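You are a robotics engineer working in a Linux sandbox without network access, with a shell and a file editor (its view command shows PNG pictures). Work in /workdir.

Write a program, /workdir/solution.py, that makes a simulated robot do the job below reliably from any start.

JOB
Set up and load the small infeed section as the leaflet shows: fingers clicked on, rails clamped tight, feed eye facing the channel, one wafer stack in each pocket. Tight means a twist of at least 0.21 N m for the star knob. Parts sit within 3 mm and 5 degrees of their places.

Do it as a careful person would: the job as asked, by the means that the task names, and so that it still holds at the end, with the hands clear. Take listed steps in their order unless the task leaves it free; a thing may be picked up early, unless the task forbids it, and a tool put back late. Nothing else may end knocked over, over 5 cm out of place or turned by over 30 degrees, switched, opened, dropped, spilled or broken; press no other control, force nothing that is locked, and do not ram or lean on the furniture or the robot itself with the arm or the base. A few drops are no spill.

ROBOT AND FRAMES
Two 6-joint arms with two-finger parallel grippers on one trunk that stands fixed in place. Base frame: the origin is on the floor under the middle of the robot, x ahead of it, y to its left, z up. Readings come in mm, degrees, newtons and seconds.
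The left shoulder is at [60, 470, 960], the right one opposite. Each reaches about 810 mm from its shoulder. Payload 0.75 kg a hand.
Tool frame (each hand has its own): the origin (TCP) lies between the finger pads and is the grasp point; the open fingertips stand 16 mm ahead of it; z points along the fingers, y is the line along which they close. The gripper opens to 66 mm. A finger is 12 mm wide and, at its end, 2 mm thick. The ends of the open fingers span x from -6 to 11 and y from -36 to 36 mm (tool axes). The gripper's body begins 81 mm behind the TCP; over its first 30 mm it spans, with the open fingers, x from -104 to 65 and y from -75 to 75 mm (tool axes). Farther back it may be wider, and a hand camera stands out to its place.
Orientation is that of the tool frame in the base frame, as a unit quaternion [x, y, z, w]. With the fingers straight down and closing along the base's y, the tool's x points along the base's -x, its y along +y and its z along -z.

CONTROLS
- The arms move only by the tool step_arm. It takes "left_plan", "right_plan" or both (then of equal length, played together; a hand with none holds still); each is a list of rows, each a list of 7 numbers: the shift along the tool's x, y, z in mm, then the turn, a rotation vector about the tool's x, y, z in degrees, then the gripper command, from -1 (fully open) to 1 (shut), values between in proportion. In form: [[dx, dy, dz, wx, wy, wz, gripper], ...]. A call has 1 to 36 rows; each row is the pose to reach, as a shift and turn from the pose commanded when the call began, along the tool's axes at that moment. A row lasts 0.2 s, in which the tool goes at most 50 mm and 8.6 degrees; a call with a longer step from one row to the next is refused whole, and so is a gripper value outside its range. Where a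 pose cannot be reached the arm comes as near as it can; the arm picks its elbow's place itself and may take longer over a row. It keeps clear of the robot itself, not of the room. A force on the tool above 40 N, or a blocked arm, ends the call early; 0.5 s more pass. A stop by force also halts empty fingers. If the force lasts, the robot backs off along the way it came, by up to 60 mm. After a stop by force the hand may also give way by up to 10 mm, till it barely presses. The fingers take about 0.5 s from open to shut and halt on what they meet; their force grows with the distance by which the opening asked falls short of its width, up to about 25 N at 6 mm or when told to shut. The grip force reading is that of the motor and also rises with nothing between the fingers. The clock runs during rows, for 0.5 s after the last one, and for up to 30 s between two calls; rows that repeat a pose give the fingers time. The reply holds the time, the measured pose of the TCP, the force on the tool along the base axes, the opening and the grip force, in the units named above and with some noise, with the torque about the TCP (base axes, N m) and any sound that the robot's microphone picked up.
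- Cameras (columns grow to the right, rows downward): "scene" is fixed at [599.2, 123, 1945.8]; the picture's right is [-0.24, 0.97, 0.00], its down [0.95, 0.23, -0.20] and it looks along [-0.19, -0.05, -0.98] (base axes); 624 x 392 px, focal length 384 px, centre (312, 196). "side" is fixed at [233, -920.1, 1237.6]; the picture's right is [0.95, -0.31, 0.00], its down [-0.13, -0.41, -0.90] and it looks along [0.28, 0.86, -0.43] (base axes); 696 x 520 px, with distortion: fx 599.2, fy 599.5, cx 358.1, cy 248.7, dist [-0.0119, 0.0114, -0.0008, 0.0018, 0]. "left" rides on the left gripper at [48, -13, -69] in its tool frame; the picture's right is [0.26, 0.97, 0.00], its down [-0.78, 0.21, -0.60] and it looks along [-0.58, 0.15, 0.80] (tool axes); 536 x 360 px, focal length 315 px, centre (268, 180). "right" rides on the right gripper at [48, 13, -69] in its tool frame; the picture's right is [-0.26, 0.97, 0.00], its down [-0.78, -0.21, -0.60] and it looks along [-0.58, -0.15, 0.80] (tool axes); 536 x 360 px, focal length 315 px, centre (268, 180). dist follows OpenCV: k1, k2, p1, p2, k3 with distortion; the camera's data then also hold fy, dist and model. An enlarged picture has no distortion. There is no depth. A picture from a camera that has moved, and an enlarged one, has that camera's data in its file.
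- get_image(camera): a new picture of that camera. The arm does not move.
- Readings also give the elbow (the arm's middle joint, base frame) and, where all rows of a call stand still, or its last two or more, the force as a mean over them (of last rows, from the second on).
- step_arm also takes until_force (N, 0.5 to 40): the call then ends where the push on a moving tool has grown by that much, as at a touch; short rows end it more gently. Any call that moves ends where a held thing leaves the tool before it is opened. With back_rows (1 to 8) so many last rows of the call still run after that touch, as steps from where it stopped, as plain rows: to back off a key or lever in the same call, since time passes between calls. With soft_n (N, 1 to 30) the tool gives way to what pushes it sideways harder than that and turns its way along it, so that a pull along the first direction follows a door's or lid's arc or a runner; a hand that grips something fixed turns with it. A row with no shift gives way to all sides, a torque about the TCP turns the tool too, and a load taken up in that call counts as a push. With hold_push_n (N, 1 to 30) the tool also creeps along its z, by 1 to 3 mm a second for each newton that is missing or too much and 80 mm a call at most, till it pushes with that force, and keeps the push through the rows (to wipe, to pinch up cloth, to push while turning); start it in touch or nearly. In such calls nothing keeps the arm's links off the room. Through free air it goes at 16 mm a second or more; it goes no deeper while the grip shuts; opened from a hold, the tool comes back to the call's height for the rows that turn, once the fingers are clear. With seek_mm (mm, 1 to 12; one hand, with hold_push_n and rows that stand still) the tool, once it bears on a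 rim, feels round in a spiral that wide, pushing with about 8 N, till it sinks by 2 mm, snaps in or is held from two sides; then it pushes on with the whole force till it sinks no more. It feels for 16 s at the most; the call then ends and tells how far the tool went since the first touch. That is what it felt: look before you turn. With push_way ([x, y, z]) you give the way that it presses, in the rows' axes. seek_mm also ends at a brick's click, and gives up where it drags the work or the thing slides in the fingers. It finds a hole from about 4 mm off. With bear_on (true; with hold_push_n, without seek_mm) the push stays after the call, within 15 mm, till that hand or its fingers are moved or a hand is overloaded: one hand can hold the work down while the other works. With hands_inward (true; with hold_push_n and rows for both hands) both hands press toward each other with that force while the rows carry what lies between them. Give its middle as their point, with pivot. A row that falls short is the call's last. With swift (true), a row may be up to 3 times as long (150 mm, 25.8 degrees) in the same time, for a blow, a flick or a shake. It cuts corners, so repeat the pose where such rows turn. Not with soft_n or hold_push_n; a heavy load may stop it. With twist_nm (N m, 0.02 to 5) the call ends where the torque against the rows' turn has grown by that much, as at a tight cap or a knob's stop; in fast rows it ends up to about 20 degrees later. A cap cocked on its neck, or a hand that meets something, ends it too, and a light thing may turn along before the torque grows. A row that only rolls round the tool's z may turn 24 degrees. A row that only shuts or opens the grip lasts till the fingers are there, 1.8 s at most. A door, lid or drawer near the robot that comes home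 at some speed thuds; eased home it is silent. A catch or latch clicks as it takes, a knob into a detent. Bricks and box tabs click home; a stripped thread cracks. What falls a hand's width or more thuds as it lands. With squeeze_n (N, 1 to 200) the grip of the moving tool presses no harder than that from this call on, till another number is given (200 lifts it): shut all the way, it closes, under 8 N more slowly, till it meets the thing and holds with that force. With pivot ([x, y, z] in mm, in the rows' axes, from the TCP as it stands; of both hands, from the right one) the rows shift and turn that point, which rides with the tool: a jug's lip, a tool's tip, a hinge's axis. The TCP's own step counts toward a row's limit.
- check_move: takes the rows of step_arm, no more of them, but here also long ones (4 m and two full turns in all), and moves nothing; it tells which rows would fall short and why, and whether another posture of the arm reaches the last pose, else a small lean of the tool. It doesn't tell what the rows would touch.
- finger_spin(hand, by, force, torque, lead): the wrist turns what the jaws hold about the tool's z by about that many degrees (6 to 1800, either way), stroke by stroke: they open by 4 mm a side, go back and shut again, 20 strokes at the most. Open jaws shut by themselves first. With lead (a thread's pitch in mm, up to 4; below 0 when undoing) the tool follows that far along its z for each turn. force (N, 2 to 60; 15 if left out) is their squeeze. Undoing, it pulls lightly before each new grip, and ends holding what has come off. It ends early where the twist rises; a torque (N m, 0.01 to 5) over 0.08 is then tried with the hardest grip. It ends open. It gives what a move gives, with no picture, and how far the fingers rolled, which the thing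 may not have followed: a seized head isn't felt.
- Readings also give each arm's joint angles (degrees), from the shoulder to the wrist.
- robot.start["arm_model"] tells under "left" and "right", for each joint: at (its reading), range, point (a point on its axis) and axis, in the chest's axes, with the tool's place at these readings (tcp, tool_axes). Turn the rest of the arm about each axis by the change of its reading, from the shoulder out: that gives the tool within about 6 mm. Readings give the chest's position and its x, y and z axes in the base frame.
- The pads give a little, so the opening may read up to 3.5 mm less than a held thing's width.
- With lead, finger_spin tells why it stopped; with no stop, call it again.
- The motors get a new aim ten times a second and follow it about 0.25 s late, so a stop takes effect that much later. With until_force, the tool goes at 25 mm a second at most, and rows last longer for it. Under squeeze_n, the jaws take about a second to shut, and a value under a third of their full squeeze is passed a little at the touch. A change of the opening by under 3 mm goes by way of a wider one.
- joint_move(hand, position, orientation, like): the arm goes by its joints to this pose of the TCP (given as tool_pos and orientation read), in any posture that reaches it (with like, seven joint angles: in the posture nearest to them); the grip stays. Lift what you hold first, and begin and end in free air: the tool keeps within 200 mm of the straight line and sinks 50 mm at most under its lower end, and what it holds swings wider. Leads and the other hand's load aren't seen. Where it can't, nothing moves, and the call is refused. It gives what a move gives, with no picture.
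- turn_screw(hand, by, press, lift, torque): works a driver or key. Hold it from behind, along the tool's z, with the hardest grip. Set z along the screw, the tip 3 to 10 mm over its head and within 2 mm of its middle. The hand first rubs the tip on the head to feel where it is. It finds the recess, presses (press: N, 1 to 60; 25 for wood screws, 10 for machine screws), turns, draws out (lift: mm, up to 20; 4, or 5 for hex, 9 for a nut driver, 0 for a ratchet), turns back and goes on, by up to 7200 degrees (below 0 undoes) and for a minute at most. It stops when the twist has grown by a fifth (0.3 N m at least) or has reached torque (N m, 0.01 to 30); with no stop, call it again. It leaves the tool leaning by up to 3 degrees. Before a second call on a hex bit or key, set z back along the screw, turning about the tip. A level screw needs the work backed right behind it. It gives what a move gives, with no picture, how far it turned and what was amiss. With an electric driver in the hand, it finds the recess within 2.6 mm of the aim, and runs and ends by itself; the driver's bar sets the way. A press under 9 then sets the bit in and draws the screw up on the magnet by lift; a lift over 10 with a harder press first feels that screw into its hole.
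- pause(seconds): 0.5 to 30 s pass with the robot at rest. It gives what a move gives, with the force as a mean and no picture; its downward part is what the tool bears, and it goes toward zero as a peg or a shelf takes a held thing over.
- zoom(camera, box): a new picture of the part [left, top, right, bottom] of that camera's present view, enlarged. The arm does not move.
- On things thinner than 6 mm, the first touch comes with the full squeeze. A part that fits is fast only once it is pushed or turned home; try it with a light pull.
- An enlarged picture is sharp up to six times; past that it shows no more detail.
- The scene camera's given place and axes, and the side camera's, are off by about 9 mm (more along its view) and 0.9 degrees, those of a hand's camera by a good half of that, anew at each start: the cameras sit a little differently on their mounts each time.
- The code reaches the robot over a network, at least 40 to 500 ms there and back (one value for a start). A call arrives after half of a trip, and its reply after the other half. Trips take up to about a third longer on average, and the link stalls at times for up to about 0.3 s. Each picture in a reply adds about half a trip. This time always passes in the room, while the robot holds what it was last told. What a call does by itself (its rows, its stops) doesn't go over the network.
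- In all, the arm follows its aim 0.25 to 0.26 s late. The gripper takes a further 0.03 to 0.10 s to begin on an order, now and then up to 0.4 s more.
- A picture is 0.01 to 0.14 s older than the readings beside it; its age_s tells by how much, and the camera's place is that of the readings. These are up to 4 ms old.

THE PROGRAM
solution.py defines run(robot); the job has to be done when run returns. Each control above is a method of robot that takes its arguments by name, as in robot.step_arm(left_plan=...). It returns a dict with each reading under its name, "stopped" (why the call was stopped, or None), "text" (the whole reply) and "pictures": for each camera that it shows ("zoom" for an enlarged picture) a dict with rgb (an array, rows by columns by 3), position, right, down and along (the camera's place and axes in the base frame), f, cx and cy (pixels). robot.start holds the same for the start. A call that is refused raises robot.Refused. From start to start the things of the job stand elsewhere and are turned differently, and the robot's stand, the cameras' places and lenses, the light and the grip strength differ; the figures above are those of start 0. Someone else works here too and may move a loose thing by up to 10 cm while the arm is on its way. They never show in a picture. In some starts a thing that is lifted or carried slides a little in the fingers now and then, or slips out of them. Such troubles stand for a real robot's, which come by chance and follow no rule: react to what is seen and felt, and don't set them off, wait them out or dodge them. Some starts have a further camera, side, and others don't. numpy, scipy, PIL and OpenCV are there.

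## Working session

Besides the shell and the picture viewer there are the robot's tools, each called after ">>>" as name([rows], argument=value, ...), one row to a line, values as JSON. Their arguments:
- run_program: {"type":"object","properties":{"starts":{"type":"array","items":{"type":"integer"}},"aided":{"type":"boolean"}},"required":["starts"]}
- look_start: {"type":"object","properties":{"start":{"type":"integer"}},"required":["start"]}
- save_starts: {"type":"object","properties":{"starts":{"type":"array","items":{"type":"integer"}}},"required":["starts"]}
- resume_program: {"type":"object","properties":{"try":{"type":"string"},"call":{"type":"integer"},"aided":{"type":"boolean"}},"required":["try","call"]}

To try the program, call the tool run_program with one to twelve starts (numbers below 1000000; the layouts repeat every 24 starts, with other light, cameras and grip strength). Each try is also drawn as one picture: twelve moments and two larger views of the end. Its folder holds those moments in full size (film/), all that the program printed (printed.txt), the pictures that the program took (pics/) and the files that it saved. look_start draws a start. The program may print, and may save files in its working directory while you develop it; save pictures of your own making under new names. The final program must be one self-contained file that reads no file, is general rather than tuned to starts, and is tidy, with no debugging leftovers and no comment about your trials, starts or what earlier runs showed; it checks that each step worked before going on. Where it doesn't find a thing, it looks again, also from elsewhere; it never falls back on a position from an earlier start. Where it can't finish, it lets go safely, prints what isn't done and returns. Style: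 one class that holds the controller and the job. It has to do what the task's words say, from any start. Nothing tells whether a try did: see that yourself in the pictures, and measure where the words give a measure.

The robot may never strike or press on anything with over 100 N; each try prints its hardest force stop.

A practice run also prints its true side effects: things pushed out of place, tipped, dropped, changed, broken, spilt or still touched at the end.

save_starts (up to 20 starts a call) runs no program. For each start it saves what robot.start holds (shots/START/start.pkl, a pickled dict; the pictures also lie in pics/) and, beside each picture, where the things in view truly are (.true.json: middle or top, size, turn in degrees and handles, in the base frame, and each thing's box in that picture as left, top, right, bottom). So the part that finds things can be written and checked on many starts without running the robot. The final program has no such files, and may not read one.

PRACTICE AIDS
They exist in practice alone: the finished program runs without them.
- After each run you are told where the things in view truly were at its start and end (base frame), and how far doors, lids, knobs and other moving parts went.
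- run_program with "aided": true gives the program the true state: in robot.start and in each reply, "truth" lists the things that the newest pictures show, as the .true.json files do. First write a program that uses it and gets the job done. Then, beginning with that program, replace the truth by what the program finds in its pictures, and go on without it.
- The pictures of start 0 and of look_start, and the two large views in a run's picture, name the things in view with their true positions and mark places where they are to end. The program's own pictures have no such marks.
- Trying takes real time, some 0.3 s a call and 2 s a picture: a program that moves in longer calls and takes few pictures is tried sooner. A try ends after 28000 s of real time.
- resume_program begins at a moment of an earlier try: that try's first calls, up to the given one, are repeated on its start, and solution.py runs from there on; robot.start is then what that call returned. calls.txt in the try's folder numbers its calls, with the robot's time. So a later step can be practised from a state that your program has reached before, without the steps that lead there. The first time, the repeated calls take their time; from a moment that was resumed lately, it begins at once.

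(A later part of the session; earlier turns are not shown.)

```bash
cd /workdir && cat src/cc_finding.py; sed -n 1,206p src/e3_handling.py
```

```text
# ---------------------------------------------------------------------------- finding things in pictures

def ramp(value, low, high):
    return np.clip((value - low) / (high - low), 0, 1)


def silhouette(view, bodies, pose, margin):
    """What these convex bodies, given by their corners, cover in the picture, with `margin` mm round them."""
    mask = np.zeros(view.size[::-1], np.uint8)
    for corners in bodies:
        seen = apply(pose, corners)
        ahead, behind = seen[seen[:, 2] > 8][:, None], seen[seen[:, 2] <= 8]
        if len(ahead):
            cuts = ahead + (behind - ahead) * (ahead[..., 2:] - 8) / (ahead - behind)[..., 2:]
            hull = cv2.convexHull(pixels(view, np.r_[ahead[:, 0], cuts.reshape(-1, 3)]).astype(np.int32))
            cv2.fillConvexPoly(mask, hull, 1)
            cv2.polylines(mask, [hull], True, 1, int(2 * margin * view.f / np.linalg.norm(seen.mean(0))) + 1)
    return mask


def shown(view, points, bodies=()):
    """Which points, given in base axes, the picture shows."""
    seen = apply(inverse(view.pose), points)
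    return ((seen[:, 2] > 20) & (lookup(view.covered, pixels(view, seen), 1) == 0)
            & ~hidden(points, view.pose[:3, 3], bodies))


def tints(view):
    """How pale, dark, blue, red or like the table each pixel is, judged by the table's hue in that camera."""
    if "table" not in view.maps:
        r, g, b = np.moveaxis(np.log(cv2.GaussianBlur(view.rgb, (0, 0), 0.8) + 12) - view.hue, -1, 0)
        table = (abs(r - b) < 0.1) & (abs(b - g) < 0.07) & (g > np.log(75)) & (view.covered == 0)
        light = g - (np.median(g[table]) if table.mean() > 0.02 else np.log(125))
        grey = ramp(r - b, 0.13, 0.28) * ramp(g - b, 0.8, 0.55)
        red, blue = ramp(r - g, 0.55, 0.8), ramp(b - g, 0.14, 0.26)
        other = 1 - np.maximum(red, blue)
        dark = ramp(-light, 0.3, 0.55) * np.maximum(grey, ramp(-light, 0.6, 0.8)) * other
        pale = np.maximum(grey, ramp(light, 0.4, 0.6)) * (1 - ramp(-light, 0.45, 0.7)) * other
        view.maps.update(pale=pale, dark=dark, blue=1 - other, red=red, table=other * (1 - np.maximum(pale, dark)))
    return view.maps


def fresh_colour(view, kind, things):
    """For each pixel: 1 for the part's colour where no known thing accounts for it, -1 for the bare table."""
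    if things is not view.maps.get("things"):
        view.maps.update(things=things, known=silhouette(view, things.corners, inverse(view.pose), 2.0))
    own, table = tints(view)[kind.tint], tints(view)["table"]
    return (own * (1 - view.maps["known"]) - table - 0.4 * (1 - own - table)) * (1 - view.covered)


def rough_bed(view):
    """The bed's middle to a few centimetres, by its yellow carriers and red post."""
    x, y = np.meshgrid(np.arange(200, 900, 2.0), np.arange(-700, 700, 2.0), indexing="ij")

    def colours(height):
        uv = pixels(view, apply(inverse(view.pose), np.dstack([x, y, np.full_like(x, TABLE + height)])))
        return np.moveaxis(cv2.remap(view.rgb, uv.astype(np.float32), None, cv2.INTER_LINEAR) + 12, -1, 0)

    def patch(image, size, at=(0, 0)):
        return np.roll(cv2.blur(image, (size[1] // 2 | 1, size[0] // 2 | 1)), [-int(a) // 2 for a in at], (0, 1))

    r, g, b = colours(40)
    yellow, blue = np.clip((np.minimum(r, 1.15 * g) - b) / r - 0.2, 0, 0.3), np.clip((b - r) / b - 0.08, 0, 0.15)
    r, g, b = colours(60)
    red = np.clip((r - np.maximum(g, b)) / r - 0.15, 0, 0.3)
    score = (sum(patch(yellow, (16, 26), (0, 78 * k)) for k in range(-3, 4)) + 3 * patch(red, (22, 28), (88, -40))
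             - 30 * patch(blue, (150, 520)))
    best = np.argmax(score)
    return shift(x.flat[best], y.flat[best], TABLE)


def grid(middle, half, step):
    """Points that cover a level rectangle."""
    x, y = np.meshgrid(*(np.arange(-(h // step), h // step + 1) * step for h in np.broadcast_to(half, 2)),
                       indexing="ij")
    return np.dstack([x, y, 0 * x]) + middle


def patches(view, kind, fresh, area):
    """Groups of spots, out of a 2 mm grid, over which the picture shows a lump of the part's colour."""
    uv = pixels(view, apply(inverse(view.pose), area + 0.6 * kind.rests[0][:3, 3]))
    own, width = lookup(fresh, uv).astype(np.float32), int(0.4 * np.ptp(kind.points, axis=0).min()) - 2
    core = cv2.blur(own, (width | 1,) * 2) > 0.55
    core &= cv2.blur(np.maximum(own, 0), (int(1.6 * kind.radius) | 1,) * 2) < 0.5
    count, labels = cv2.connectedComponents(cv2.dilate(core.astype(np.uint8), np.ones((9, 9))))
    groups = []
    for label in range(1, count):
        spots = area[labels == label]
        pieces = np.ceil((np.ptp(spots, axis=0) + 1) / 70)
        cells = ((spots - spots.min(0)) * pieces // (np.ptp(spots, axis=0) + 1)) @ [100, 1, 0]
        groups += [spots[cells == cell] for cell in np.unique(cells)]
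    return groups


def outline_scores(view, kind, fresh, spots, stance, slack, screens=()):
    """For a part in this stance at each spot, how well its edges and colour suit the picture, from -1 to 1."""
    middle = spots.mean(0)
    pose = inverse(view.pose) @ shift(*middle) @ stance
    points, way, outward = edge_points(view, kind.face, pose, screens, 70, whole=True)
    if len(points) < 10:
        return np.zeros(len(spots))
    offsets = ((spots - middle) @ view.pose[:3, :3])[:, None].astype(np.float32)
    inner, outer = flanks(kind, pose, points, outward, 0.8 * slack + 0.5)
    uv, inner, outer = (pixels(view, apply(pose, p).astype(np.float32) + offsets) for p in (points, inner, outer))
    normal = edge_lines(view, pose, points, way)[1]
    facing = np.rint(np.arctan2(normal[:, 1], normal[:, 0]) / RAD / 22.5).astype(int) % 8
    u, v = (np.clip(np.rint(uv[..., k]), 0, view.size[k] - 1).astype(int) for k in (0, 1))
    reach = 1.5 + 1.3 * slack * view.f / np.linalg.norm(pose[:3, 3])
    edges = (np.maximum(0, 1 - edge_distances(view)[facing, v, u] / reach) - 0.3) * (lookup(view.covered, uv, 1) == 0)
    colour = (lookup(fresh, inner).sum(1) - lookup(fresh, outer).sum(1)) / max(2 * inner.shape[1], 50)
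    return 0.7 * edges.sum(1) / max(len(points), 45) + 0.5 * colour


def flanks(kind, pose, points, outward, depth):
    """Points just inside and just outside the part's outline."""
    eye = inverse(pose)[:3, 3]
    outer = points + depth * outward
    free = outward.any(1) & ~hidden(2 * outer - eye, eye, kind.face.planes)
    return (points - depth * outward)[free], outer[free]


def likely_poses(sights, kind, spots, rests, slack=2.0):
    """The best place for each stance of a part, best first. A sight is a view, its fresh colour and its screens."""
    found = []
    for rest in rests:
        for yaw in kind.yaws if rest is kind.rests[0] else range(0, 180, 15):
            stance = turn("z", yaw) @ rest
            scores = sum(outline_scores(view, kind, fresh, spots, stance, slack, screens)
                         for view, fresh, screens in sights)
            found.append((scores.max(), shift(*spots[scores.argmax()]) @ stance))
    return sorted(found, key=lambda find: -find[0])


def rests_of(kind, fallen):
    return kind.rests if fallen else kind.rests[:1]


def is_upright(kind, pose):
    return (pose @ np.array(kind.turns))[:, 2, 2].max() > 0.95


def pose_doubt(part, guess):
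    """The covariance of a part's pose round a guess of it."""
    kind, level = part.kind, pose_of([0, 0, 0], inverse(guess))
    if kind is RAIL:
        return spread((12, 9, 2), (5, 0.3, 2.4)) if part.fallen else spread((4, 3, 0.8), (0.3, 0.1, 0.8))
    if kind is KNOB and part.place is not None:
        return spread((0.6, 0.6, 3), (0.5, 0.5, 14))
    if kind.clicks and part.place is not None:
        return spread((0.7, 0.7, 2), 2, shift(z=-kind.rests[0][2, 3]))
    lean = 0.3 if is_upright(kind, guess) else 5
    return spread((3, 3, 0.9 if kind is STACK else 1.5), (lean, lean, 8), level)


def judge(view, kind, fresh, fit, screens):
    """Gives a fit its merit: the edges that it meets, less the wrong colours inside and outside its outline."""
    fit.merit = 0.0
    if fit.count:
        points, _, outward = edge_points(view, kind.face, fit.pose, screens)
        inner, outer = (pixels(view, apply(fit.pose, flank)) for flank in flanks(kind, fit.pose, points, outward, 2.5))
        own, hollow, crowded = (marks.sum() / max(len(marks), 1) for marks in (
            lookup(tints(view)[kind.tint], inner), lookup(fresh, inner) < -0.6, lookup(fresh, outer) > 0.5))
        crosswise = fit.met[abs(fit.way[:, 0]) < 0.9]
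        support = min(fit.support, 0.3 + crosswise.sum() / (len(crosswise) + 1)) if kind is RAIL else fit.support
        fit.merit = (support - hollow - 0.5 * crowded - max(0, 0.5 - own)) * min(1.0, fit.count / 70)
    return fit


def overlap(points, things):
    """The greatest share of the points that lies inside one of the things."""
    return max((points @ planes[:, :3].T + planes[:, 3] < 0).all(1).mean() for planes in things.planes)


def clashes(part, things):
    """Whether the part would stand inside one of the things."""
    return overlap(apply(part.pose, 0.7 * part.kind.points), things) > 0.1


def poses_nearby(sight, part, things):
    """The likeliest poses of a loose part close to where it is thought to be."""
    kind = part.kind
    foot = [*part.pose[:2, 3], apply(part.pose, kind.points)[:, 2].min()]
    spots = grid(foot, 13.5 if part.fallen else 9, 1.5).reshape(-1, 3)
    lying = [pose for _, pose in likely_poses([sight], kind, spots, rests_of(kind, part.fallen))]
    leaning = [pose for _, pose in likely_poses([sight], kind, spots, kind.leans if part.fallen else ())]
    return lying[:4] + [pose for pose in leaning[:4] if overlap(apply(pose, 1.3 * kind.points), things)]


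def turn_eye(view, part, things):
    """The eye's box looks alike in four ways; this takes the one that best suits where red was seen and not seen."""
    poses = [part.pose @ flip for flip in FLIPS]
    for k, pose in enumerate(poses):
        points = apply(pose, LENS)
        plain = shown(view, points, things.planes) * ramp(unit(view.pose[:3, 3] - points) @ pose[:3, 0], 0.15, 0.35)
        red = lookup(tints(view)["red"], pixels(view, apply(inverse(view.pose), points)))
        part.votes[k] += (plain * (2 * red - 0.6)).mean()
    best = np.argmax(part.votes + [(0.05 if part.fallen else 9) * round(pose[2, 2]) for pose in poses])
    part.pose, part.votes = poses[best], part.votes[np.arange(4) ^ best]


    # ------------------------------------------------------------------------ taking and letting go

    def holders(self):
        return [arm for arm in self.arms if arm.part]

    def tools_for(self, pose, height=0.0):
        """The goals for the arms at which the held part is so high over this pose."""
        return [(arm, shift(z=height) @ pose @ inverse(arm.hold)) for arm in self.holders()]

    def check_holds(self):
        for arm in self.holders():
            if not is_gripped(arm, arm.part.kind):
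                name, arm.part = arm.part.kind.name, None
                self.lost.append((self.tool(arm) @ arm.hold)[:3, 3])
                raise RuntimeError(f"the {name} slipped out of the {arm.name} hand")

    def open_round(self, arm, pose, width):
        """Lets the jaws open, during the next move, as far round a part as there is room at this pose."""
        costs = pose_costs(arm, self.ground, np.array([shift(z=-5) @ pose] * len(SLACKS)), width + SLACKS, 9)
        self.set_jaws([arm], width + SLACKS[::-1][np.argmin((costs - 0.25 * SLACKS)[::-1])], 0)

    def check_room(self, arm, planned, goal, width):
        """Raises if the goal has become much more awkward than the pose that was planned, or quite another."""
        before, now = pose_costs(arm, self.ground, np.array([planned, goal]), width + SLACKS[-1], 0.7)
        if now > before + 20 or distance(planned, goal) > 140:
            raise RuntimeError(f"the {arm.name} hand's grip has to be planned anew")

    def hover(self, arm, part, grip):
        """Brings the open jaws before the part; over a rail, so that the camera sees a hole or an end."""
        self.ground = ground_of(self.things())
        self.set_jaws([arm], grip.width + 30, 0)
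        along = grip.pose[0, 3] * (part.kind is RAIL)
        pose = part.pose @ shift(np.sign(along) * max(0, HOLE - abs(along))) @ grip.pose @ shift(z=-45)
        self.travel(arm, self.raised(arm, pose, 8), alone=part.kind is not RAIL)

    def approach(self, arm, part, grip):
        """Brings the hand before the part and fits that once more, from close by."""
        self.hover(arm, part, grip)
        if self.locate(arm, part):
            return
        if part.kind is not RAIL and any(self.locate(view.arm, part) for view in self.views_round(part)):
            raise RuntimeError(f"the {part.kind.name} was hard to see")
        self.lose(part)
        raise RuntimeError(f"the {part.kind.name} is no longer where it was")

    def straddle(self, arm, part, grip, planned):
        """Sets the open jaws round the part."""
        goal = part.pose @ grip.pose
        self.ground = ground_of(self.things(part))
        self.check_room(arm, planned @ grip.pose, goal, grip.width)
        self.open_round(arm, goal, grip.width)
        arm.grip, arm.low = grip, True
        for pose, pace, within in ((way_out(goal, 25), 10, (1, 1, 4)), (goal, 6, (0.7, 0.7, 1.5))):
            self.glide([(arm, pose)], pace)
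            self.settle([(arm, pose)], within)
        miss = between(goal, self.tool(arm))
        if np.linalg.norm(miss[:3]) > 4 + 2 * shakiness(arm.joints):
            raise RuntimeError(f"the {arm.name} hand did not get round the {part.kind.name}")
        arm.hold = inverse(grip.pose @ nudge(miss * [1, 0, 1, 0, 1, 0]))

    def take(self, part, choices):
        """Grips the part with each of the arms in the way given for it."""
        part.trouble += 1
        for arm, grip in choices:
            planned = part.pose
            self.approach(arm, part, grip)
            part.pose = nearest(part.pose @ np.array(part.kind.turns), planned)
            if arm is not choices[0][0] and abs(between(planned, part.pose)[0]) > 4 + 2 * part.trouble:
                raise RuntimeError(f"the two hands see the {part.kind.name} in different places")
            self.straddle(arm, part, grip, planned)
        arms = [arm for arm, _ in choices]
        self.set_jaws(arms, 0, 3, squeeze_n=part.kind.squeeze)
        if not all(is_gripped(arm, part.kind) and arm.opening < arm.grip.width + 3 for arm in arms):
            raise RuntimeError(f"a grip on the {part.kind.name} failed")
        self.forget(part)
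        for arm in arms:
            arm.part = part

    def sight_held(self, arm):
        """Finds how the part sits in the jaws, where it may have slid."""
        kind, mount = arm.part.kind, self.mount(arm)
        at = [0.85 * arm.grip.pose[0, 3], 0, 0] if kind is RAIL else [0, 0, 0]
        view = self.look(arm, apply(self.tool(arm) @ arm.hold, at), 2.5 * kind.radius)
        view.covered[:] = 0
        screens = [solid(body, drawn=False).planes[0] @ mount for body in jaw_bodies(arm.opening)]
        pad = inverse(arm.hold) @ shift(*PAD)
        firm, slid = (search(view, kind.shape, inverse(mount) @ arm.hold, spread(mm, degrees, pad), screens)
                      for mm, degrees in (((1, 0.5, 1), (1, 1.2, 1.5)), ((4, 0.6, 4), (3, 8, 4))))
        fit = slid if slid.support > firm.support + 0.1 else firm
        if fit.support < 0.45 or arm.opening < arm.grip.width - 4.5:
            raise RuntimeError(f"the {kind.name} sits askew in the {arm.name} hand")
        arm.hold = mount @ fit.pose

    def height_over(self, goal):
        return max((self.tool(arm) - tool)[2, 3] for arm, tool in self.tools_for(goal))

    def rub(self, goal, radius):
        """Moves the held part round in a small circle under a light push, against the drift that a push brings."""
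        offsets = np.r_[ring(radius, 0, count=10), [[0, 0, 0]]] + max(self.height_over(goal) - 5, -1) * UP
        paths = []
        for arm, tool in self.tools_for(goal):
            drift = np.clip((self.tool(arm) - tool)[:3, 3], -2, 2) * [0.6, 0.6, 0]
            paths.append((arm, [self.joints_at(arm, shift(*offset - drift) @ tool) for offset in offsets]))
        self.follow(*paths)

    def enter_channel(self, arm, goal):
        """Slides a finger's foot, far edge first, off the deck into the channel; gives the height that is left."""
        foot = pose_of(apply(goal, -FINGER.rests[0][:3, 3]), self.bed)
        tool = inverse(foot) @ goal @ inverse(arm.hold)
        self.follow((arm, [self.joints_at(arm, foot @ shift(x, 0, z) @ turn("y", lean) @ tool)
                           for x, z, lean in CHANNEL_ENTRY]))
        return CHANNEL_ENTRY[-1][1]

    def lower(self, goal, start, end):
        """Lowers the held part from one height over the goal to another; tells whether it got there."""
        kind = self.holders()[0].part.kind
        lag = 7.0 if kind is RAIL else 2.7
        for height in np.linspace(start, end, int((start - end) / 10) + 2)[1:]:
            for radius in (0, 0.9, 0, 2.0, 0):
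                if radius:
                    self.rub(goal, radius)
                else:
                    self.glide(self.tools_for(goal, height), 4)
                if self.height_over(goal) < height + lag and (not radius or kind is EYE):
                    break
            else:
                return False
        return True

    def click(self, arm, tool):
        """Presses down at this pose, harder by steps, until a part is heard to snap home. The press stays on."""
        for force in (0, 2.5, 5, 8, 12):
            self.play([(arm, self.aims_for(arm, [self.joints_at(arm, tool)] * 3, -force * UP))])
            if self.heard[-1:] in (["snap"], ["click"]):
                return True
        return False

    def release(self, pose, place=None):
        """Lets go of the held part, which then has this pose, and lifts the jaws off it."""
        arms = self.holders()
        part = arms[0].part
        part.pose, part.place = pose, place
        part.fallen &= part.kind is EYE or not is_upright(part.kind, pose)
        self.parts.append(part)
        for arm in arms:
            arm.part = None
        self.withdraw(arms)

    def withdraw(self, arms):
        for arm in arms:
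            self.open_round(arm, self.tool(arm), arm.grip.width)
            arm.low = False
        self.play([(arm, [arm.aim] * 2) for arm in arms])
        self.glide([(arm, way_out(self.tool(arm), 28)) for arm in arms], 7)
        self.ground = ground_of(self.things())

    def carry(self, goal, height):
        """Brings the held part to so high over the goal; a rail goes level, in both hands."""
        arm = self.holders()[0]
        if arm.part.kind is not RAIL:
            self.travel(*self.tools_for(goal, height)[0])
            return
        lane = self.tools_for(lifted(goal, RAIL_LANE))
        for goals in ([(each, lifted(self.tool(each), tool[2, 3])) for each, tool in lane], lane,
                      self.tools_for(goal, height)):
            if not any(self.glide(goals, 10) for _ in range(3)):
                raise RuntimeError("a rail is held up")
            self.settle(goals, 5)

    def set_down(self, goal):
        self.carry(goal, 12)
        self.lower(goal, 12, -0.5)
        self.release(goal)

    def set_in(self, goal, place):
        """Lines the held part up over its place and sets it in; where it catches, it tries again a little aside."""
        part, on_bed = self.holders()[0].part, inverse(self.bed) @ goal
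        kind, planned = part.kind, self.tools_for(goal, part.kind.seat)
        clear = kind.clear + 8 * max(shakiness(self.joints_at(*plan)) for plan in planned)
        self.carry(goal, clear + 4)
        for arm in self.holders():
            self.sight_bed(self.look(arm))
        for aside in ((0, 0), (-1.1, 0), (0, 0), (1.1, 0), (-0.5, 1.3), (-0.5, -1.3)):
            for arm in self.holders():
                self.sight_held(arm)
            if kind is EYE:
                on_bed = inverse(self.bed) @ self.best_lean(self.holders()[0])
            goal = self.bed @ shift(*aside) @ on_bed
            for (arm, before), (_, tool) in zip(planned, self.tools_for(goal, kind.seat)):
                self.check_room(arm, before, tool, arm.grip.width)
            self.settle(self.tools_for(goal, clear), (1, 1.6, 2.5) if kind is RAIL else (0.5, 0.5, 2))
            self.heard = []
            if self.lower(goal, self.enter_channel(self.holders()[0], goal) if kind is FINGER else clear, kind.seat):
                part.fast = self.click(*self.tools_for(goal)[0]) if kind.clicks else kind is not KNOB
                if kind is KNOB:
                    goal = self.start_thread(shift(z=kind.seat) @ goal)
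                elif not kind.clicks:
                    self.settle(self.tools_for(goal, kind.seat), (2, 1.1, 3.5) if kind is STACK else 4)
                if part.fast or not kind.clicks or self.height_over(goal) < 5:
                    self.release(self.bed @ EYE.places[0] if kind is EYE else goal, place)
                    return
            self.glide(self.tools_for(goal, clear + 4), 6)
        raise RuntimeError(f"the {kind.name} does not go into its place")

    # ------------------------------------------------------------------------ turning the knobs
```

```bash
cd /workdir && cat src/e1_survey.py
```

```text
    # ------------------------------------------------------------------------ finding the things

    def things(self, *without):
        """All that is known to stand about, in base axes."""
        parts = [part for part in self.parts if not any(part is other for other in without)]
        return joined(PLATFORM, placed(BED, self.bed), self.leaflet,
                      *(placed(part.kind.shape, part.pose) for part in parts))

    def loose(self, kind):
        return [part for part in self.parts if part.kind is kind and part.place is None]

    def missing(self, kind):
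        return len(kind.places) - sum(part.kind is kind for part in self.parts)

    def find_bed(self):
        """Finds the bed, calibrates both arms on it, and gives the views that were taken."""
        for camera, swing in (("scene", 0), ("scene", -80), ("left", 45), ("right", 45)):
            for arm in self.arms:
                self.rest(arm, swing)
            view = view_of(self.robot.get_image(camera=camera)["pictures"][camera])
            view.pose = view.read
            self.bed = self.bed_guess = rough_bed(view)
            self.sightings, self.doubt = [], np.diag(self.error_sizes ** 2)
            for arm in self.arms:
                arm.errors, arm.resting = np.zeros(24), swing <= 0
            views = []
            for arm in self.arms:
                self.leaflet = placed(LEAFLET_ROOM, self.bed)
                self.ground = ground_of(joined(self.things(), PARTS_ROOM))
                views += self.calibrate(arm)
            if len(views) == 12 and np.median([seen.misfit for seen in self.sightings]) < 30:
                for view in views:
                    view.pose = self.tool(view.arm, view.joints) @ self.mount(view.arm)
                    self.sight_table(view)
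                return views
        raise RuntimeError("the infeed bed was not found")

    def tour(self, targets, away, points, facing, worth):
        """Goes from view to view, each time to that which shows most of the points still worth a look."""
        choices, shows, visited = [], [], []
        for arm in self.arms:
            self.set_jaws([arm], 66, 0)
            view = copy.copy(arm.wide)
            view.covered = silhouette(view, jaw_bodies(66), inverse(self.mount(arm)), 3.0)
            cv2.rectangle(view.covered, (0, 0), tuple(view.size.tolist()), 1, 36)
            bodies = joined(PLATFORM, placed(BED_BULK, self.bed)).planes
            for pose in (pose for target in targets for pose in self.viewpoints(arm, target, away)):
                view.pose = pose @ self.mount(arm)
                rays = view.pose[:3, 3] - points
                choices.append((arm, pose))
                shows.append(shown(view, points, bodies) * ramp(np.linalg.norm(rays, axis=1) / away, 1.9, 1.4)
                             * ramp((unit(rays) * facing).sum(1), 0.3, 0.75))
        while choices:
            gains = [(show @ worth) * (0.3 if is_near(pose, visited) else 1) * (0.6 if arm.resting else 1)
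                     / (1 + abs(joints_for(arm.name, pose) - arm.joints).max() / 400) * self.dice.uniform(0.9, 1)
                     for show, (arm, pose) in zip(shows, choices)]
            (arm, pose), show = choices.pop(np.argmax(gains)), shows.pop(np.argmax(gains))
            visited.append(pose)
            worth = worth * (1 - 0.85 * show)
            self.travel(arm, pose)
            view = self.look(arm)
            self.sight_bed(view)
            view.pose = self.tool(arm) @ self.mount(arm)
            yield view

    def find_leaflet(self, views):
        """Finds the leaflet, which the hands have to keep clear of, in all views so far and a few more."""
        points = grid(apply(self.bed, [170, 0, 40]), (40, 300), 40).reshape(-1, 3)
        targets = apply(self.bed, [[150, y, 40] for y in (-150, 0, 150)])
        spots = grid(apply(self.bed, [240, 0, 4]), (110, 160), 6).reshape(-1, 3)
        bed = placed(BED_BULK, self.bed)
        for count, view in enumerate(self.tour(targets, 400, points, unit(UP - [1, 0, 0]), np.ones(len(points)))):
            views.append(view)
            if count % 2 == 0:
                continue
            for each in views:
                each.hue = each.arm.hue
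                each.covered |= silhouette(each, bed.corners, inverse(each.pose), 3.0)
            sights = [(each, fresh_colour(each, LEAFLET, bed), ()) for each in views]
            pose = likely_poses(sights, LEAFLET, spots, LEAFLET.rests, 6)[0][1]
            fits = [refine(v, LEAFLET.shape, inverse(v.pose) @ pose, spread(3, 1)) for v in views]
            if sum(fit.support * fit.count for fit in fits) > 0.55 * sum(fit.count for fit in fits) + 20:
                self.leaflet = placed(LEAFLET_STAND, pose)
                return
            if count > 4:
                self.leaflet = placed(LEAFLET_ROOM, self.bed @ shift(x=60))
                return

    def screens(self, view, part, things):
        """The bodies that may hide some of the part, in the camera's axes."""
        return [planes @ view.pose for planes in things.planes
                if hidden(part.pose[None, :3, 3], view.pose[:3, 3], [planes - [0, 0, 0, part.kind.radius + 8]])[0]]

    def locate(self, arm, part):
        """Fits the part anew in an enlarged picture; tells whether it was there."""
        kind, things = part.kind, self.things(part)
        at = part.pose[:3, 3]
        if kind is RAIL:
            marks = apply(part.pose, np.outer([-225, -195, -HOLE, HOLE, 195, 225], [1, 0, 0]))
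            seen = apply(inverse(self.tool(arm) @ self.mount(arm)), marks)
            at = marks[np.argmax(unit(seen)[:, 2] ** 3 / np.linalg.norm(seen, axis=1))]
        view = self.look(arm, at, 90 if kind.radius < 30 else 170)
        fresh, screens = fresh_colour(view, kind, things), self.screens(view, part, things)
        guess, doubt = inverse(view.pose) @ part.pose, pose_doubt(part, part.pose)
        fits, lead = [search(view, kind.shape, guess, doubt, screens)], 0.04 if part.place is None else 0.2
        if part.place is not None:
            fits.append(search(view, kind.shape, guess, doubt + spread(3, 5 * (kind is EYE)), screens))
        elif kind is not RAIL:
            fits += [refine(view, kind.shape, inverse(view.pose) @ pose, pose_doubt(part, pose), screens=screens,
                            reach=2.5 * view.f / abs(guess[2, 3]))
                     for pose in poses_nearby((view, fresh, screens), part, things)]
        best = max(fits, key=lambda fit: judge(view, kind, fresh, fit, screens).merit + lead * (fit is fits[0]))
        plain = kind is RAIL or shown(view, apply(view.pose @ best.pose, kind.points), things.planes).mean() > 0.4
        if best.merit < (0.4 if part.merit else 0.62 if plain else 1):
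            return False
        part.merit = best.merit
        part.pose = nearest([view.pose @ best.pose @ flip for flip in kind.looks], part.pose)
        if kind is EYE:
            turn_eye(view, part, things)
        elif kind is not RAIL:
            part.fallen = not is_upright(kind, part.pose)
        return True

    def likely_spots(self, view, kind, fresh, area, on_bed):
        """Groups of spots at which the picture may show a part: on the table, and if need be on the bed."""
        if kind is RAIL:
            return np.array_split(grid(self.bed[:3, 3] - [195, 0, 0], (100, 200), 5).reshape(-1, 3), 4)
        spots = apply(self.bed, grid([0, 0, 0], (70, 256), 2))
        spots[..., 2] = under(height_map(self.things()), spots)
        strips = [strip[shown(view, strip)] for strip in np.array_split(spots.swapaxes(0, 1).reshape(-1, 3), 8)]
        return patches(view, kind, fresh, area)[:20] + [strip for strip in strips if on_bed and len(strip)]

    def scan(self, view, middle, half, fallen):
        """Forgets the loose parts that the view shows to be gone, and notes the missing ones that it shows."""
        for part in [part for part in self.parts if part.place is None]:
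            points = apply(part.pose, 0.5 * part.kind.points)
            points = points[shown(view, points, self.things(part).planes)]
            bare = lookup(tints(view)["table"], pixels(view, apply(inverse(view.pose), points)))
            if bare.sum() > 0.6 * len(part.kind.points):
                self.forget(part)
        for kind in filter(self.missing, (RAIL, STACK, EYE, KNOB, FINGER)):
            things, slack = self.things(), 4.5 if kind is RAIL else 2.0
            fresh = fresh_colour(view, kind, things)
            for spots in self.likely_spots(view, kind, fresh, grid(middle, half, 2), fallen):
                if not self.missing(kind):
                    break
                part = SimpleNamespace(kind=kind, pose=shift(*spots.mean(0)), place=None, fallen=fallen, merit=0.0,
                                       sure=False, votes=np.zeros(4), trouble=0, shifts=0, doubt=0.0, turned=0.0,
                                       fast=False)
                sight = view, fresh, self.screens(view, part, things)
                score, part.pose = likely_poses([sight], kind, spots, rests_of(kind, fallen), slack)[0]
                if score > 0.3 and not clashes(part, things) and self.locate(view.arm, part):
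                    self.parts.append(part)
                    things = self.things()
                    fresh = fresh_colour(view, kind, things)

    def forget(self, part):
        self.parts = [other for other in self.parts if other is not part]

    def lose(self, part):
        self.forget(part)
        self.lost.append(part.pose[:3, 3])

    def views_round(self, part):
        points = apply(part.pose, part.kind.points)
        targets = apply(part.pose, [[-HOLE, 0, 0], [HOLE, 0, 0]] if part.kind is RAIL else [[0, 0, 0]])
        return itertools.islice(self.tour(targets, 200, points, UP, np.ones(len(points))), 2)

    def confirm(self):
        """Takes another look at each part that was not plain to see, and keeps it only if it is at the same spot."""
        for part in self.parts:
            if not part.sure and part.merit < 0.82 and part.kind is not RAIL:
                spot = part.pose[:3, 3]
                seen = any(self.locate(view.arm, part) and part.merit > 0.6
                           and np.linalg.norm(part.pose[:3, 3] - spot) < 5 for view in self.views_round(part))
                if not seen or clashes(part, self.things(part)):
                    self.forget(part)
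            part.sure = True

    def survey(self, near=None, fallen=False):
        """Looks for the missing parts, round the point `near` or else all over the table."""
        if near is None:
            middle, half, away, most = self.bed[:3, 3] - [20, 0, 0], np.array([290, 600]), 330, 18
            targets = grid(middle, (170, 440), 145).reshape(-1, 3)
        else:
            middle, half, away, most = np.array([*near[:2], TABLE]), np.array([150, 150]), 250, 4
            targets = np.r_[[middle], ring(70, TABLE, middle, 4)]
        self.ground = ground_of(joined(self.things(), PARTS_ROOM))
        points = grid(middle, half - 20, 25).reshape(-1, 3)
        worth = under(self.ground[..., 0], points) < TABLE + 60
        worth = worth * np.exp(-0.7 * (((points - middle)[:, :2] / half) ** 2).sum(1))
        for view in itertools.islice(self.tour(targets, away, points, UP, worth), most):
            self.scan(view, middle, half + (0 if near is None else 100), fallen)
            if not any(map(self.missing, KINDS)):
                self.confirm()
            if not any(map(self.missing, KINDS)):
                return
        self.confirm()

    def find_lens(self, part):
        """Looks at the eye's wide faces until it is plain which of them has the lens."""
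        points = np.concatenate([apply(part.pose @ flip, LENS) for flip in FLIPS[::3]])
        facing = np.repeat([part.pose[:3, 0], -part.pose[:3, 0]], len(LENS), axis=0)
        self.ground = ground_of(self.things())
        views = self.tour([part.pose[:3, 3]], 230, points, facing, np.ones(len(points)))
        for _ in range(4):
            if part.votes[0] > 0.5 or (not part.fallen and part.votes[0] - part.votes[3] > 0.3):
                return
            view = next(views, None)
            if view:
                self.locate(view.arm, part)
```

```bash
cd /workdir && cat src/b2_parts.py; cat src/cd_planning.py | sed -n 1,75p; cat dev/load.py dev/t50.py | cut -c1-240
```

```text
# ---------------------------------------------------------------------------- the bed and its parts

TABLE = 740.0
DECK = 45.6
PITCH = 78.0
HOLE = 156.0  # from a rail's middle
STUDS = [(x, y) for x in (46.5, -46.5) for y in (HOLE, -HOLE)]
STUD_TOP = 73.6
THREAD = 1.25
KNOB_RISE = 7.9  # a knob that rests on its stud stands so much higher than a tight one
FREE_RUN = 2090.0  # degrees by which it then turns before it comes near the rail
KNOB_OPENING = 42.0
SEATED, TIGHT = 0.22, 0.55  # N m at which a quick and a slow stroke on a knob end
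RAIL_LANE = TABLE + 112  # the height at which a rail is carried
# How a finger's foot enters the channel, which is hardly wider than it: shift across, height over its place, lean.
CHANNEL_ENTRY = [(-1.7, 18, 2), (-1.7, 16.5, 4), (-1.7, 14, 4), (-1.7, 12, 4), (-0.7, 12, 4), (0.3, 12, 4),
                 (1.2, 12, 4), (1, 11.5, 2), (0.3, 11, 0), (0, 11, 0)]
NOTCH = 360 / 14  # the jaws fit a knob again after this angle
POST = np.array([86.5, -39.1, 0.0])
PLATFORM = solid(box((-200, 180), 620, (800, 833)))
SHOULDERS = joined(*(solid(box(60, 60, (-130, 30)) + shoulder(hand)) for hand in HANDS))
FLIPS = [shift(), turn("x", 180), turn("y", 180), turn("z", 180)]
LENS = box((10.5, 10.5), 4.5, (2.5, 7.5))[:4]


def peg(x, y, low, high, taper):
    return np.r_[box(x, y, (low, high - 2 * taper)), rectangle(x - taper, y - taper, high)]


def bed_shape():
    """The bed; its origin lies on the table under its middle, and the channel runs along y."""
    pieces = [solid(box(73, 254, (0, 29.7)), creases=False), solid(box(10.9, 14.8, (0, 63.4)) + POST),
              solid(peg(2.7, 4.95, 63.4, 71.7, 1.15) + POST)]
    pieces += [solid(drum(3.95, DECK - 2, STUD_TOP, stud, 16), creases=False) for stud in STUDS]
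    for side in (-1, 1):
        pieces += [solid(box((8.5, 74.9), 259.9, (32.2, DECK)) * [side, 1, 1]),
                   solid(box(73, (252, 259.9), (0, 32.2)) * [1, side, 1])]
        pieces += [solid(box((70, 92.8), (197, 223), (0, 3.5)) * [side, end, 1], creases=False) for end in (-1, 1)]
        pieces += [solid(drum(5, 0, 9, (84 * side, y), 6), drawn=False) for y in (-210, 210)]
    for y in PITCH * np.arange(-3, 4):
        pieces += [outline(rectangle(7.5, (y - 13, y + 13), 30.7), UP),
                   solid(peg(2.95, 2.95, 30.7, 38.6, 1.3) + [0, y, 0])]
    return joined(*pieces)


def knob_shape():
    angles = np.array([-1, -0.5, -0.25, 0, 0.25, 0.5, 1]) * np.pi / 7
    radii = np.array([12, 13.7, 14.7, 15.1, 14.7, 13.7, 12])
    lobe = np.r_[np.c_[radii * np.cos(angles), radii * np.sin(angles)], [[0, 0]]]
    lobe = solid(np.array([[*point, z] for point in lobe for z in (2, 13)]), creases=False)
    lobe.edges = lobe.edges[np.minimum(lobe.edges[:, 0], lobe.edges[:, 3]) > 1]
    return joined(*(placed(lobe, turn("z", k * 360 / 7)) for k in range(7)), solid(drum(12.2, 2, 13), drawn=False),
                  solid(drum(9.15, -13, 3), creases=False))


def grip(at, yaw, tilt, width, cost=0.0, depth=8.0, askew=0.0):
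    """A way to hold a part, in its frame: the pads meet at `at`, and the tool leans by `tilt` to point toward `yaw`."""
    pose = shift(*at) @ turn("z", yaw) @ turn("y", 180 - tilt) @ turn("x", askew) @ shift(-PAD[0], 0, -depth)
    return SimpleNamespace(pose=pose, width=width, cost=cost)


def presses(kind):
    """Ways to press on a part's top with the lowest corner of the shut jaws, if need be short of its middle."""
    top = kind.rests[0][2, 3]
    return [SimpleNamespace(
        pose=turn("z", yaw) @ grip((-short, 0, top), 0, tilt, 0, depth=15.2).pose @ shift(-4.5 * np.sign(tilt)),
        width=0, cost=abs(tilt) / 15 + 3 * short)
        for yaw in range(0, 360, 6) for tilt in range(-69, 70, 3) for short in ((0, 3, 6, 9) if kind is EYE else (0,))]


def across(length, width, yaw):
    """How far the jaws must open for a rectangle when the tool points toward `yaw`."""
    return length * abs(np.sin(yaw * RAD)) + width * abs(np.cos(yaw * RAD))


def eye_grips():
    """The eye is held by two faces, or across two corners where its post is only just within reach."""
    faces = [(yaw, tilt, height, depth, cost) for yaw in (0, 90, 180, 270) for height, depth, cost, tilts in (
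        (7, 8, 0, range(-50, 71, 5)), (10, 10, 1, range(-50, 71, 5)), (0, 8, 1, (-135, -90, -45, 45, 90, 135, 180)))
        for tilt in tilts]
    corners = [(180 + side * yaw, tilt, height, depth, cost + 0.2 * abs(yaw - 34)) for side in (-1, 1)
               for yaw in (22, 28, 33, 35, 37, 39) for tilt in (40, 45, *np.arange(49, 71, 1.5))
               for height, depth, cost in ((7, 8, 5), (10, 10, 7), (12, 11.5, 11), (13, 13, 19))]
    return [grip((0, 0, height), yaw, tilt, across(18.8, 27.4, yaw), cost, depth)
            for yaw, tilt, height, depth, cost in faces + corners]


def kind_of(name, shape, tint, rests=(), **traits):
    """A kind of part.

    `turns` leave it the same and `looks` leave its outline so. If it has fallen, it lies in one of its `rests`, or
    against something in one of its `leans`. The `rough_grips` only serve to fetch it from an awkward spot. At `clear`
    mm over its place it touches nothing, and down to `seat` it slides freely. Once there, it is seen within `leeway`
    of its place (mm along each axis, and degrees of turn).
    """
    corners = np.concatenate(shape.corners)
    usual = dict(face=shape, turns=FLIPS[:1], looks=traits.get("turns", FLIPS[:1]), yaws=range(0, 180, 15),
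                 rough_grips=[], squeeze=200, clicks=False, leeway=(3.5, 3.5, 4, 8))
    leans = [turn(axis, side * angle) for axis in "xy" for side in (-1, 1) for angle in (25, 45, 65, 120)]
    rests, leans = ([shift(z=-apply(stance, corners)[:, 2].min()) @ stance for stance in stances]
                    for stances in ((shift(), *rests), leans))
    return SimpleNamespace(name=name, shape=shape, tint=tint, points=skin([corners], 8), rests=rests, leans=leans,
                           radius=np.linalg.norm(corners, axis=1).max(), **{**usual, **traits})


BED = bed_shape()
BED_BULK = joined(solid(box(74.9, 259.9, (0, DECK))), solid(box(10.9, 14.8, (0, 63.4)) + POST))
PARTS_ROOM = solid(box(2000, 2000, (0, TABLE + 52)))  # what the parts may fill as long as they aren't found
LEAFLET_ROOM = solid(np.r_[rectangle((90, 400), 340, 0), rectangle((230, 400), 340, 270)])  # likewise, the leaflet
LEAFLET = kind_of("leaflet", placed(solid(box(1.5, 210.5, 149), rough=1.5), turn("y", 30)), "pale",
                  yaws=range(-12, 13, 2))
LEAFLET_STAND = solid(np.r_[rectangle((-82, 160), 218, -134), rectangle((74, 82), 218, 136)])
FINGER = kind_of(
    "finger", joined(solid(box(12, 7.5, (-24.4, -12.4)), 0.5), solid(box(5, 7.5, (-12.4, 24.4)), 1.0)), "pale",
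    places=[shift(0, PITCH * k, 55.1) @ turn("z", 90) for k in (0, -1, 1, -2, 2, -3, 3)],
    grips=[grip((0, 0, height), yaw, tilt, across(10, 15, yaw), cost, depth) for yaw in (0, 90)
           for tilt in range(-60, 61, 5) for height, depth, cost in ((12, 8, 0), (17, 8, 1), (12, 11.5, 2))],
    rough_grips=[*(grip((0, 0, height), yaw, tilt, across(10, 15, yaw), cost + 0.1 * abs(wrap(yaw, 90)), 11.5)
                   for yaw in range(0, 180, 10) for tilt in range(-60, 61, 4) for height, cost in ((14, 2), (20, 4))),
                 *(grip((0, 0, height), yaw, tilt, across(10, 15, yaw), 2 + 0.2 * abs(wrap(yaw, 90)), 11.5)
                   for yaw in (-20, 0, 20, 70, 90, 110) for tilt in range(70, 291, 10) for height in (0, 16))],
    turns=FLIPS[::3], rests=[turn("x", 90), turn("x", -90), turn("y", 100.8), turn("y", -100.8)],
    clear=19, seat=3.5, clicks=True)
RAIL = kind_of(
    "rail", joined(solid(box(250, 20, 9)), *(outline(ring(4.8, 9, (x, 0)), UP) for x in (-HOLE, HOLE))), "pale",
    places=[shift(x, 0, DECK + 9) @ turn("z", 90) for x in (46.5, -46.5)],
    grips=[*(grip((x, 0, 3.5), yaw, tilt, 40 + 0.3 * abs(askew), 1.5 * abs(askew) + 2 * (x < 150), askew=askew)
             for x in (117, 195, 225, 242) for yaw in (0, 180) for tilt in range(-30, 61, 5)
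             for askew in (0, -3, 3, -6, 6, -9, 9)),
           *(grip((241, 0, 3.5), yaw + aside, tilt, 40 + 0.3 * abs(aside), 0.5 + 0.1 * abs(aside))
             for yaw in (0, 180) for tilt in range(30, 61, 5) for aside in (-12, -9, -6, 6, 9, 12))],
    rough_grips=[grip((0, 0, 3.5), yaw, tilt, 40) for yaw in (0, 180) for tilt in range(0, 61, 5)],
    yaws=np.arange(78, 103, 1.5), face=solid(box(250, 20, (8.8, 9)), creases=False), clear=33, seat=-0.5,
    leeway=(7, 3.5, 3, 5))
KNOB = kind_of(
    "knob", knob_shape(), "dark", places=[shift(*stud, DECK + 31) for stud in STUDS],
    grips=[grip((0, 0, 7), yaw, tilt, 29.5) for yaw in (90, 270)
           for tilt in (*range(-50, 61, 5), -150, -135, -120, -90, 90, 120, 135, 150, 180)],
    rough_grips=[*(grip((0, 0, 10), yaw, tilt, 30, 2, 11.5) for yaw in (90, 103, 270, 283)
                   for tilt in (*range(-60, 61, 3), *range(70, 291, 10))),
                 *(grip((0, 0, 0), yaw, 0, 27, 4, askew=askew) for yaw in range(0, 50, 7) for askew in (-90, 90))],
    turns=[turn("z", k * 360 / 7) for k in range(7)], yaws=range(0, 50, 10),
    rests=[turn("y", 180), turn("y", -90), turn("y", -71.5), turn("z", 180) @ turn("y", -90),
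           turn("z", 180) @ turn("y", -71.5)],
    clear=KNOB_RISE + 6.5, seat=KNOB_RISE - 0.5, leeway=(3, 3, KNOB_RISE + 3, 90))
EYE = kind_of(
    "eye", solid(box(9.25, 13.7, 16.1), 1.0), "blue", places=[shift(*POST[:2], 79.5) @ turn("z", 180)],
    grips=eye_grips(), looks=FLIPS, rests=[turn("x", 90), turn("y", -90)],
    rough_grips=[grip((0, 0, 11), yaw, tilt, across(18.8, 27.4, yaw), 2 + 0.1 * abs(wrap(yaw, 90)), 11)
                 for yaw in range(0, 360, 10) for tilt in range(-60, 61, 4)],
    clear=13, seat=3.5, clicks=True, leeway=(5, 5, 7, 12))
STACK = kind_of(
    "stack", solid(drum(24, -25.7, 25.7)[:, [2, 0, 1]], creases=False, rough=0.6), "pale",
    places=[shift(0, PITCH * k, DECK + 22.6) @ turn("z", 90) for k in (0.5, -0.5, 1.5, -1.5, 2.5, -2.5)],
    grips=[grip((0, 0, 18), 90, 0, 52, 1, 11),
           *(grip((x, 0, 1), 0, tilt, 48.4, 1 + abs(x) / 8, 11) for tilt in range(-60, 61, 5) for x in (-8, 0, 8))],
    rough_grips=[grip((0, 0, 8), 90, 0, 52),
                 *(grip((0, 0, 19), 90 + yaw, 0, 52 + 0.4 * abs(yaw) + 0.2 * abs(askew), 5, 11, askew)
                   for yaw in (-14, -7, 0, 7, 14) for askew in (-12, 0, 12)),
                 *(grip((x, 0, 3), yaw, tilt, 48.4 + 0.4 * abs(yaw), 3 + abs(yaw) / 5, 11)
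                   for x in (-16, 0, 16) for yaw in (-15, 0, 15) for tilt in range(-60, 61, 5))],
    turns=[flip @ turn("x", roll) for flip in FLIPS[::3] for roll in range(0, 360, 6)], rests=[turn("y", 90)],
    looks=FLIPS[::3], squeeze=6.5, clear=38, seat=0.8, leeway=(2.7, 7, 4, 5))
KINDS = [FINGER, RAIL, KNOB, EYE, STACK]


# ---------------------------------------------------------------------------- room and reach

MAP_CORNER, MAP_SIZE = np.array([0, -760]), np.array([1050, 1520])
MARGINS = (0, 2, 3, 5, 8, 22)
MARGIN_COSTS = np.array([40, 8, 4, 2, 1, 0.5])
SLACKS = np.array([14, 10, 6])  # by which the jaws may open wider than what they are to hold
DETOUR_COST = 7.0  # of setting a part down to take it anew
HOPELESS = 150.0


def height_map(bodies):
    """The height of the highest of these bodies over each square millimetre; rows go with y."""
    heights = np.full(MAP_SIZE[::-1], TABLE, np.float32)
    for corners, planes in zip(bodies.corners, bodies.planes):
        cells = np.rint(corners[:, :2] - MAP_CORNER).astype(np.int32)
        low, high = np.clip([cells.min(0), cells.max(0) + 1], 0, MAP_SIZE)
        region = heights[low[1]:high[1], low[0]:high[0]]
        if region.size:
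            inside = np.zeros(region.shape, np.uint8)
            cv2.fillConvexPoly(inside, cv2.convexHull((cells - low).astype(np.int32)), 1)
            x, y = (np.arange(low[k], high[k]) + MAP_CORNER[k] for k in (0, 1))
            top = np.min([-(a * x + b * y[:, None] + d) / c for a, b, c, d in planes if c > 0.1], axis=0)
            region[:] = np.maximum(region, inside * top)
    return heights


def ground_of(bodies):
    """Height maps of the bodies, grown by each of the margins; only the widest also keeps off the table."""
    heights = height_map(joined(bodies, SHOULDERS))
    grown = [cv2.dilate(heights, np.ones((2 * margin + 1,) * 2, np.uint8)) for margin in MARGINS]
    return cv2.merge([layer + np.float32(0.7 * margin) * ((layer > TABLE) | (margin == MARGINS[-1]))
                      for layer, margin in zip(grown, MARGINS)])


def under(ground, points):
    cells = np.clip(np.rint(points[..., :2]) - MAP_CORNER, 0, MAP_SIZE - 1).astype(int)
    return ground[cells[..., 1], cells[..., 0]]


def lack(ground, points):
    """By how much these points would have to rise to keep each of the margins."""
    return (under(ground, points) - points[..., 2:]).max(-2)


def pose_costs(arm, ground, tools, openings, stretch=0.0):
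    """How awkward each tool pose is, for want of reach or of room."""
    joints = joints_for(arm.name, tools @ inverse(nudge(arm.errors[12:18]))) - arm.errors[:6]
    room = joint_room(joints) + stretch
    costs = np.where(room > 0, 2 * ramp(room, 17, 0) ** 2 + 5 * ramp(room, 4, 0), np.inf)
    costs += 3 * (1 + tools[:, 2, 2]) ** 2 + 7 * shakiness(joints) + 0.6 * ((joints[:, [3, 5]] / 150) ** 2).sum(1)
    able, openings = np.flatnonzero(room > 0), np.broadcast_to(openings, len(tools))
    for some in np.array_split(able, len(able) // 200 + 1):
        points = hand_points(arm.name, openings[some])
        short = lack(ground, points @ tools[some, :3, :3].transpose(0, 2, 1) + tools[some, None, :3, 3])
        costs[some] += ramp(short, 0, 3) @ MARGIN_COSTS + 15 * np.maximum(short[:, 0] - 3, 0)
    return costs


def holds(arm, ground, kind, pose, grips):
    """For each grip, the cost and the tool pose of the arm's best way to hold a part that has this pose."""
    tools = (pose @ np.array(kind.turns))[:, None] @ np.array([g.pose for g in grips])
    openings = np.broadcast_to([g.width + SLACKS[-1] for g in grips], tools.shape[:2])
    slant = abs(tools[..., 2, 1])
    level = (slant < 0.52) & (tools[..., 2, 2] < -0.3)
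    costs = np.full(level.shape, np.inf)
    costs[level] = pose_costs(arm, ground, tools[level], openings[level]) + 5 * slant[level]
    best = costs.argmin(0), np.arange(len(grips))
    return costs[best] + [g.cost / 2 for g in grips], tools[best]


def strokes(arm, ground, pose, grips):
    """For each grip, the angle and the first tool pose of the arm's widest clockwise stroke on a knob."""
    notches = np.array([turn("z", -k * NOTCH / 2) for k in range(28)])
    tools = (pose @ notches)[:, None] @ np.array([g.pose for g in grips])
    costs = [pose_costs(arm, ground, shift(z=z) @ tools.reshape(-1, 4, 4), KNOB_OPENING) for z in (0, KNOB.clear)]
import pickle,time,sys,glob,os
for f in sorted(glob.glob('/workdir/src/a*.py'))+['/workdir/src/b_arm.py','/workdir/src/b2_parts.py']+sorted(glob.glob('/workdir/src/c*.py')): exec(compile(open(f).read(),f,'exec'))
exec(compile(''.join(open(f).read() for f in sorted(glob.glob('/workdir/src/[de]*.py'))),'cls','exec'))
sys.path[:0]=['/workdir','/workdir/dev']
from tools_m import montage
exec(open('/workdir/dev/debug.py').read().replace("open('out.txt', 'w')","sys.stdout"))
def unslim(d):
    v=view_of(d); v.pose=d['pose']; v.covered=np.unpackbits(d['covered'])[:v.covered.size].reshape(v.covered.shape).copy(); v.arm=None; return v

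def stream(run):
    f=open(f'/workdir/runs/{run}/stream.pkl','rb')
    while True:
        try: yield pickle.load(f)
        except Exception: return
exec(open('/workdir/dev/t32.py').read().split("\nif __name")[0])
run=sys.argv[1]; s=from_cp(last_cp(run)); K={k.name:k for k in KINDS}; ims=[]
for d in stream(run):
    if d['what']=='zoom' and d['fallen'] and d['kind']!='rail':
        v=unslim(d); v.hue=d['hue']; s.bed=d['bed']; s.parts=[SimpleNamespace(kind=K[k],pose=T) for k,T in d['parts']]; s.look=lambda *a:v
        p=SimpleNamespace(kind=K[d['kind']],pose=d['guess'],place=d['place'],fallen=True,merit=d['seen'],votes=np.zeros(4)); t=time.time()
        ok=s.locate(None,p)
        if ok or d['ok']: print(d['n'],d['kind'],d['ok'],ok,round(p.merit,2),p.pose[:3,3].round(1),round(angle_between(p.pose[:3,2],UP)),round(heading(p.pose[:,2])),clashes(p,s.things()),round(time.time()-t,1))
        if ok and p.merit>.85: good=p,s.parts
pickle.dump((good[0].pose,[(p.kind.name,p.pose) for p in good[1]]),open('/tmp/good.pkl','wb'))
```

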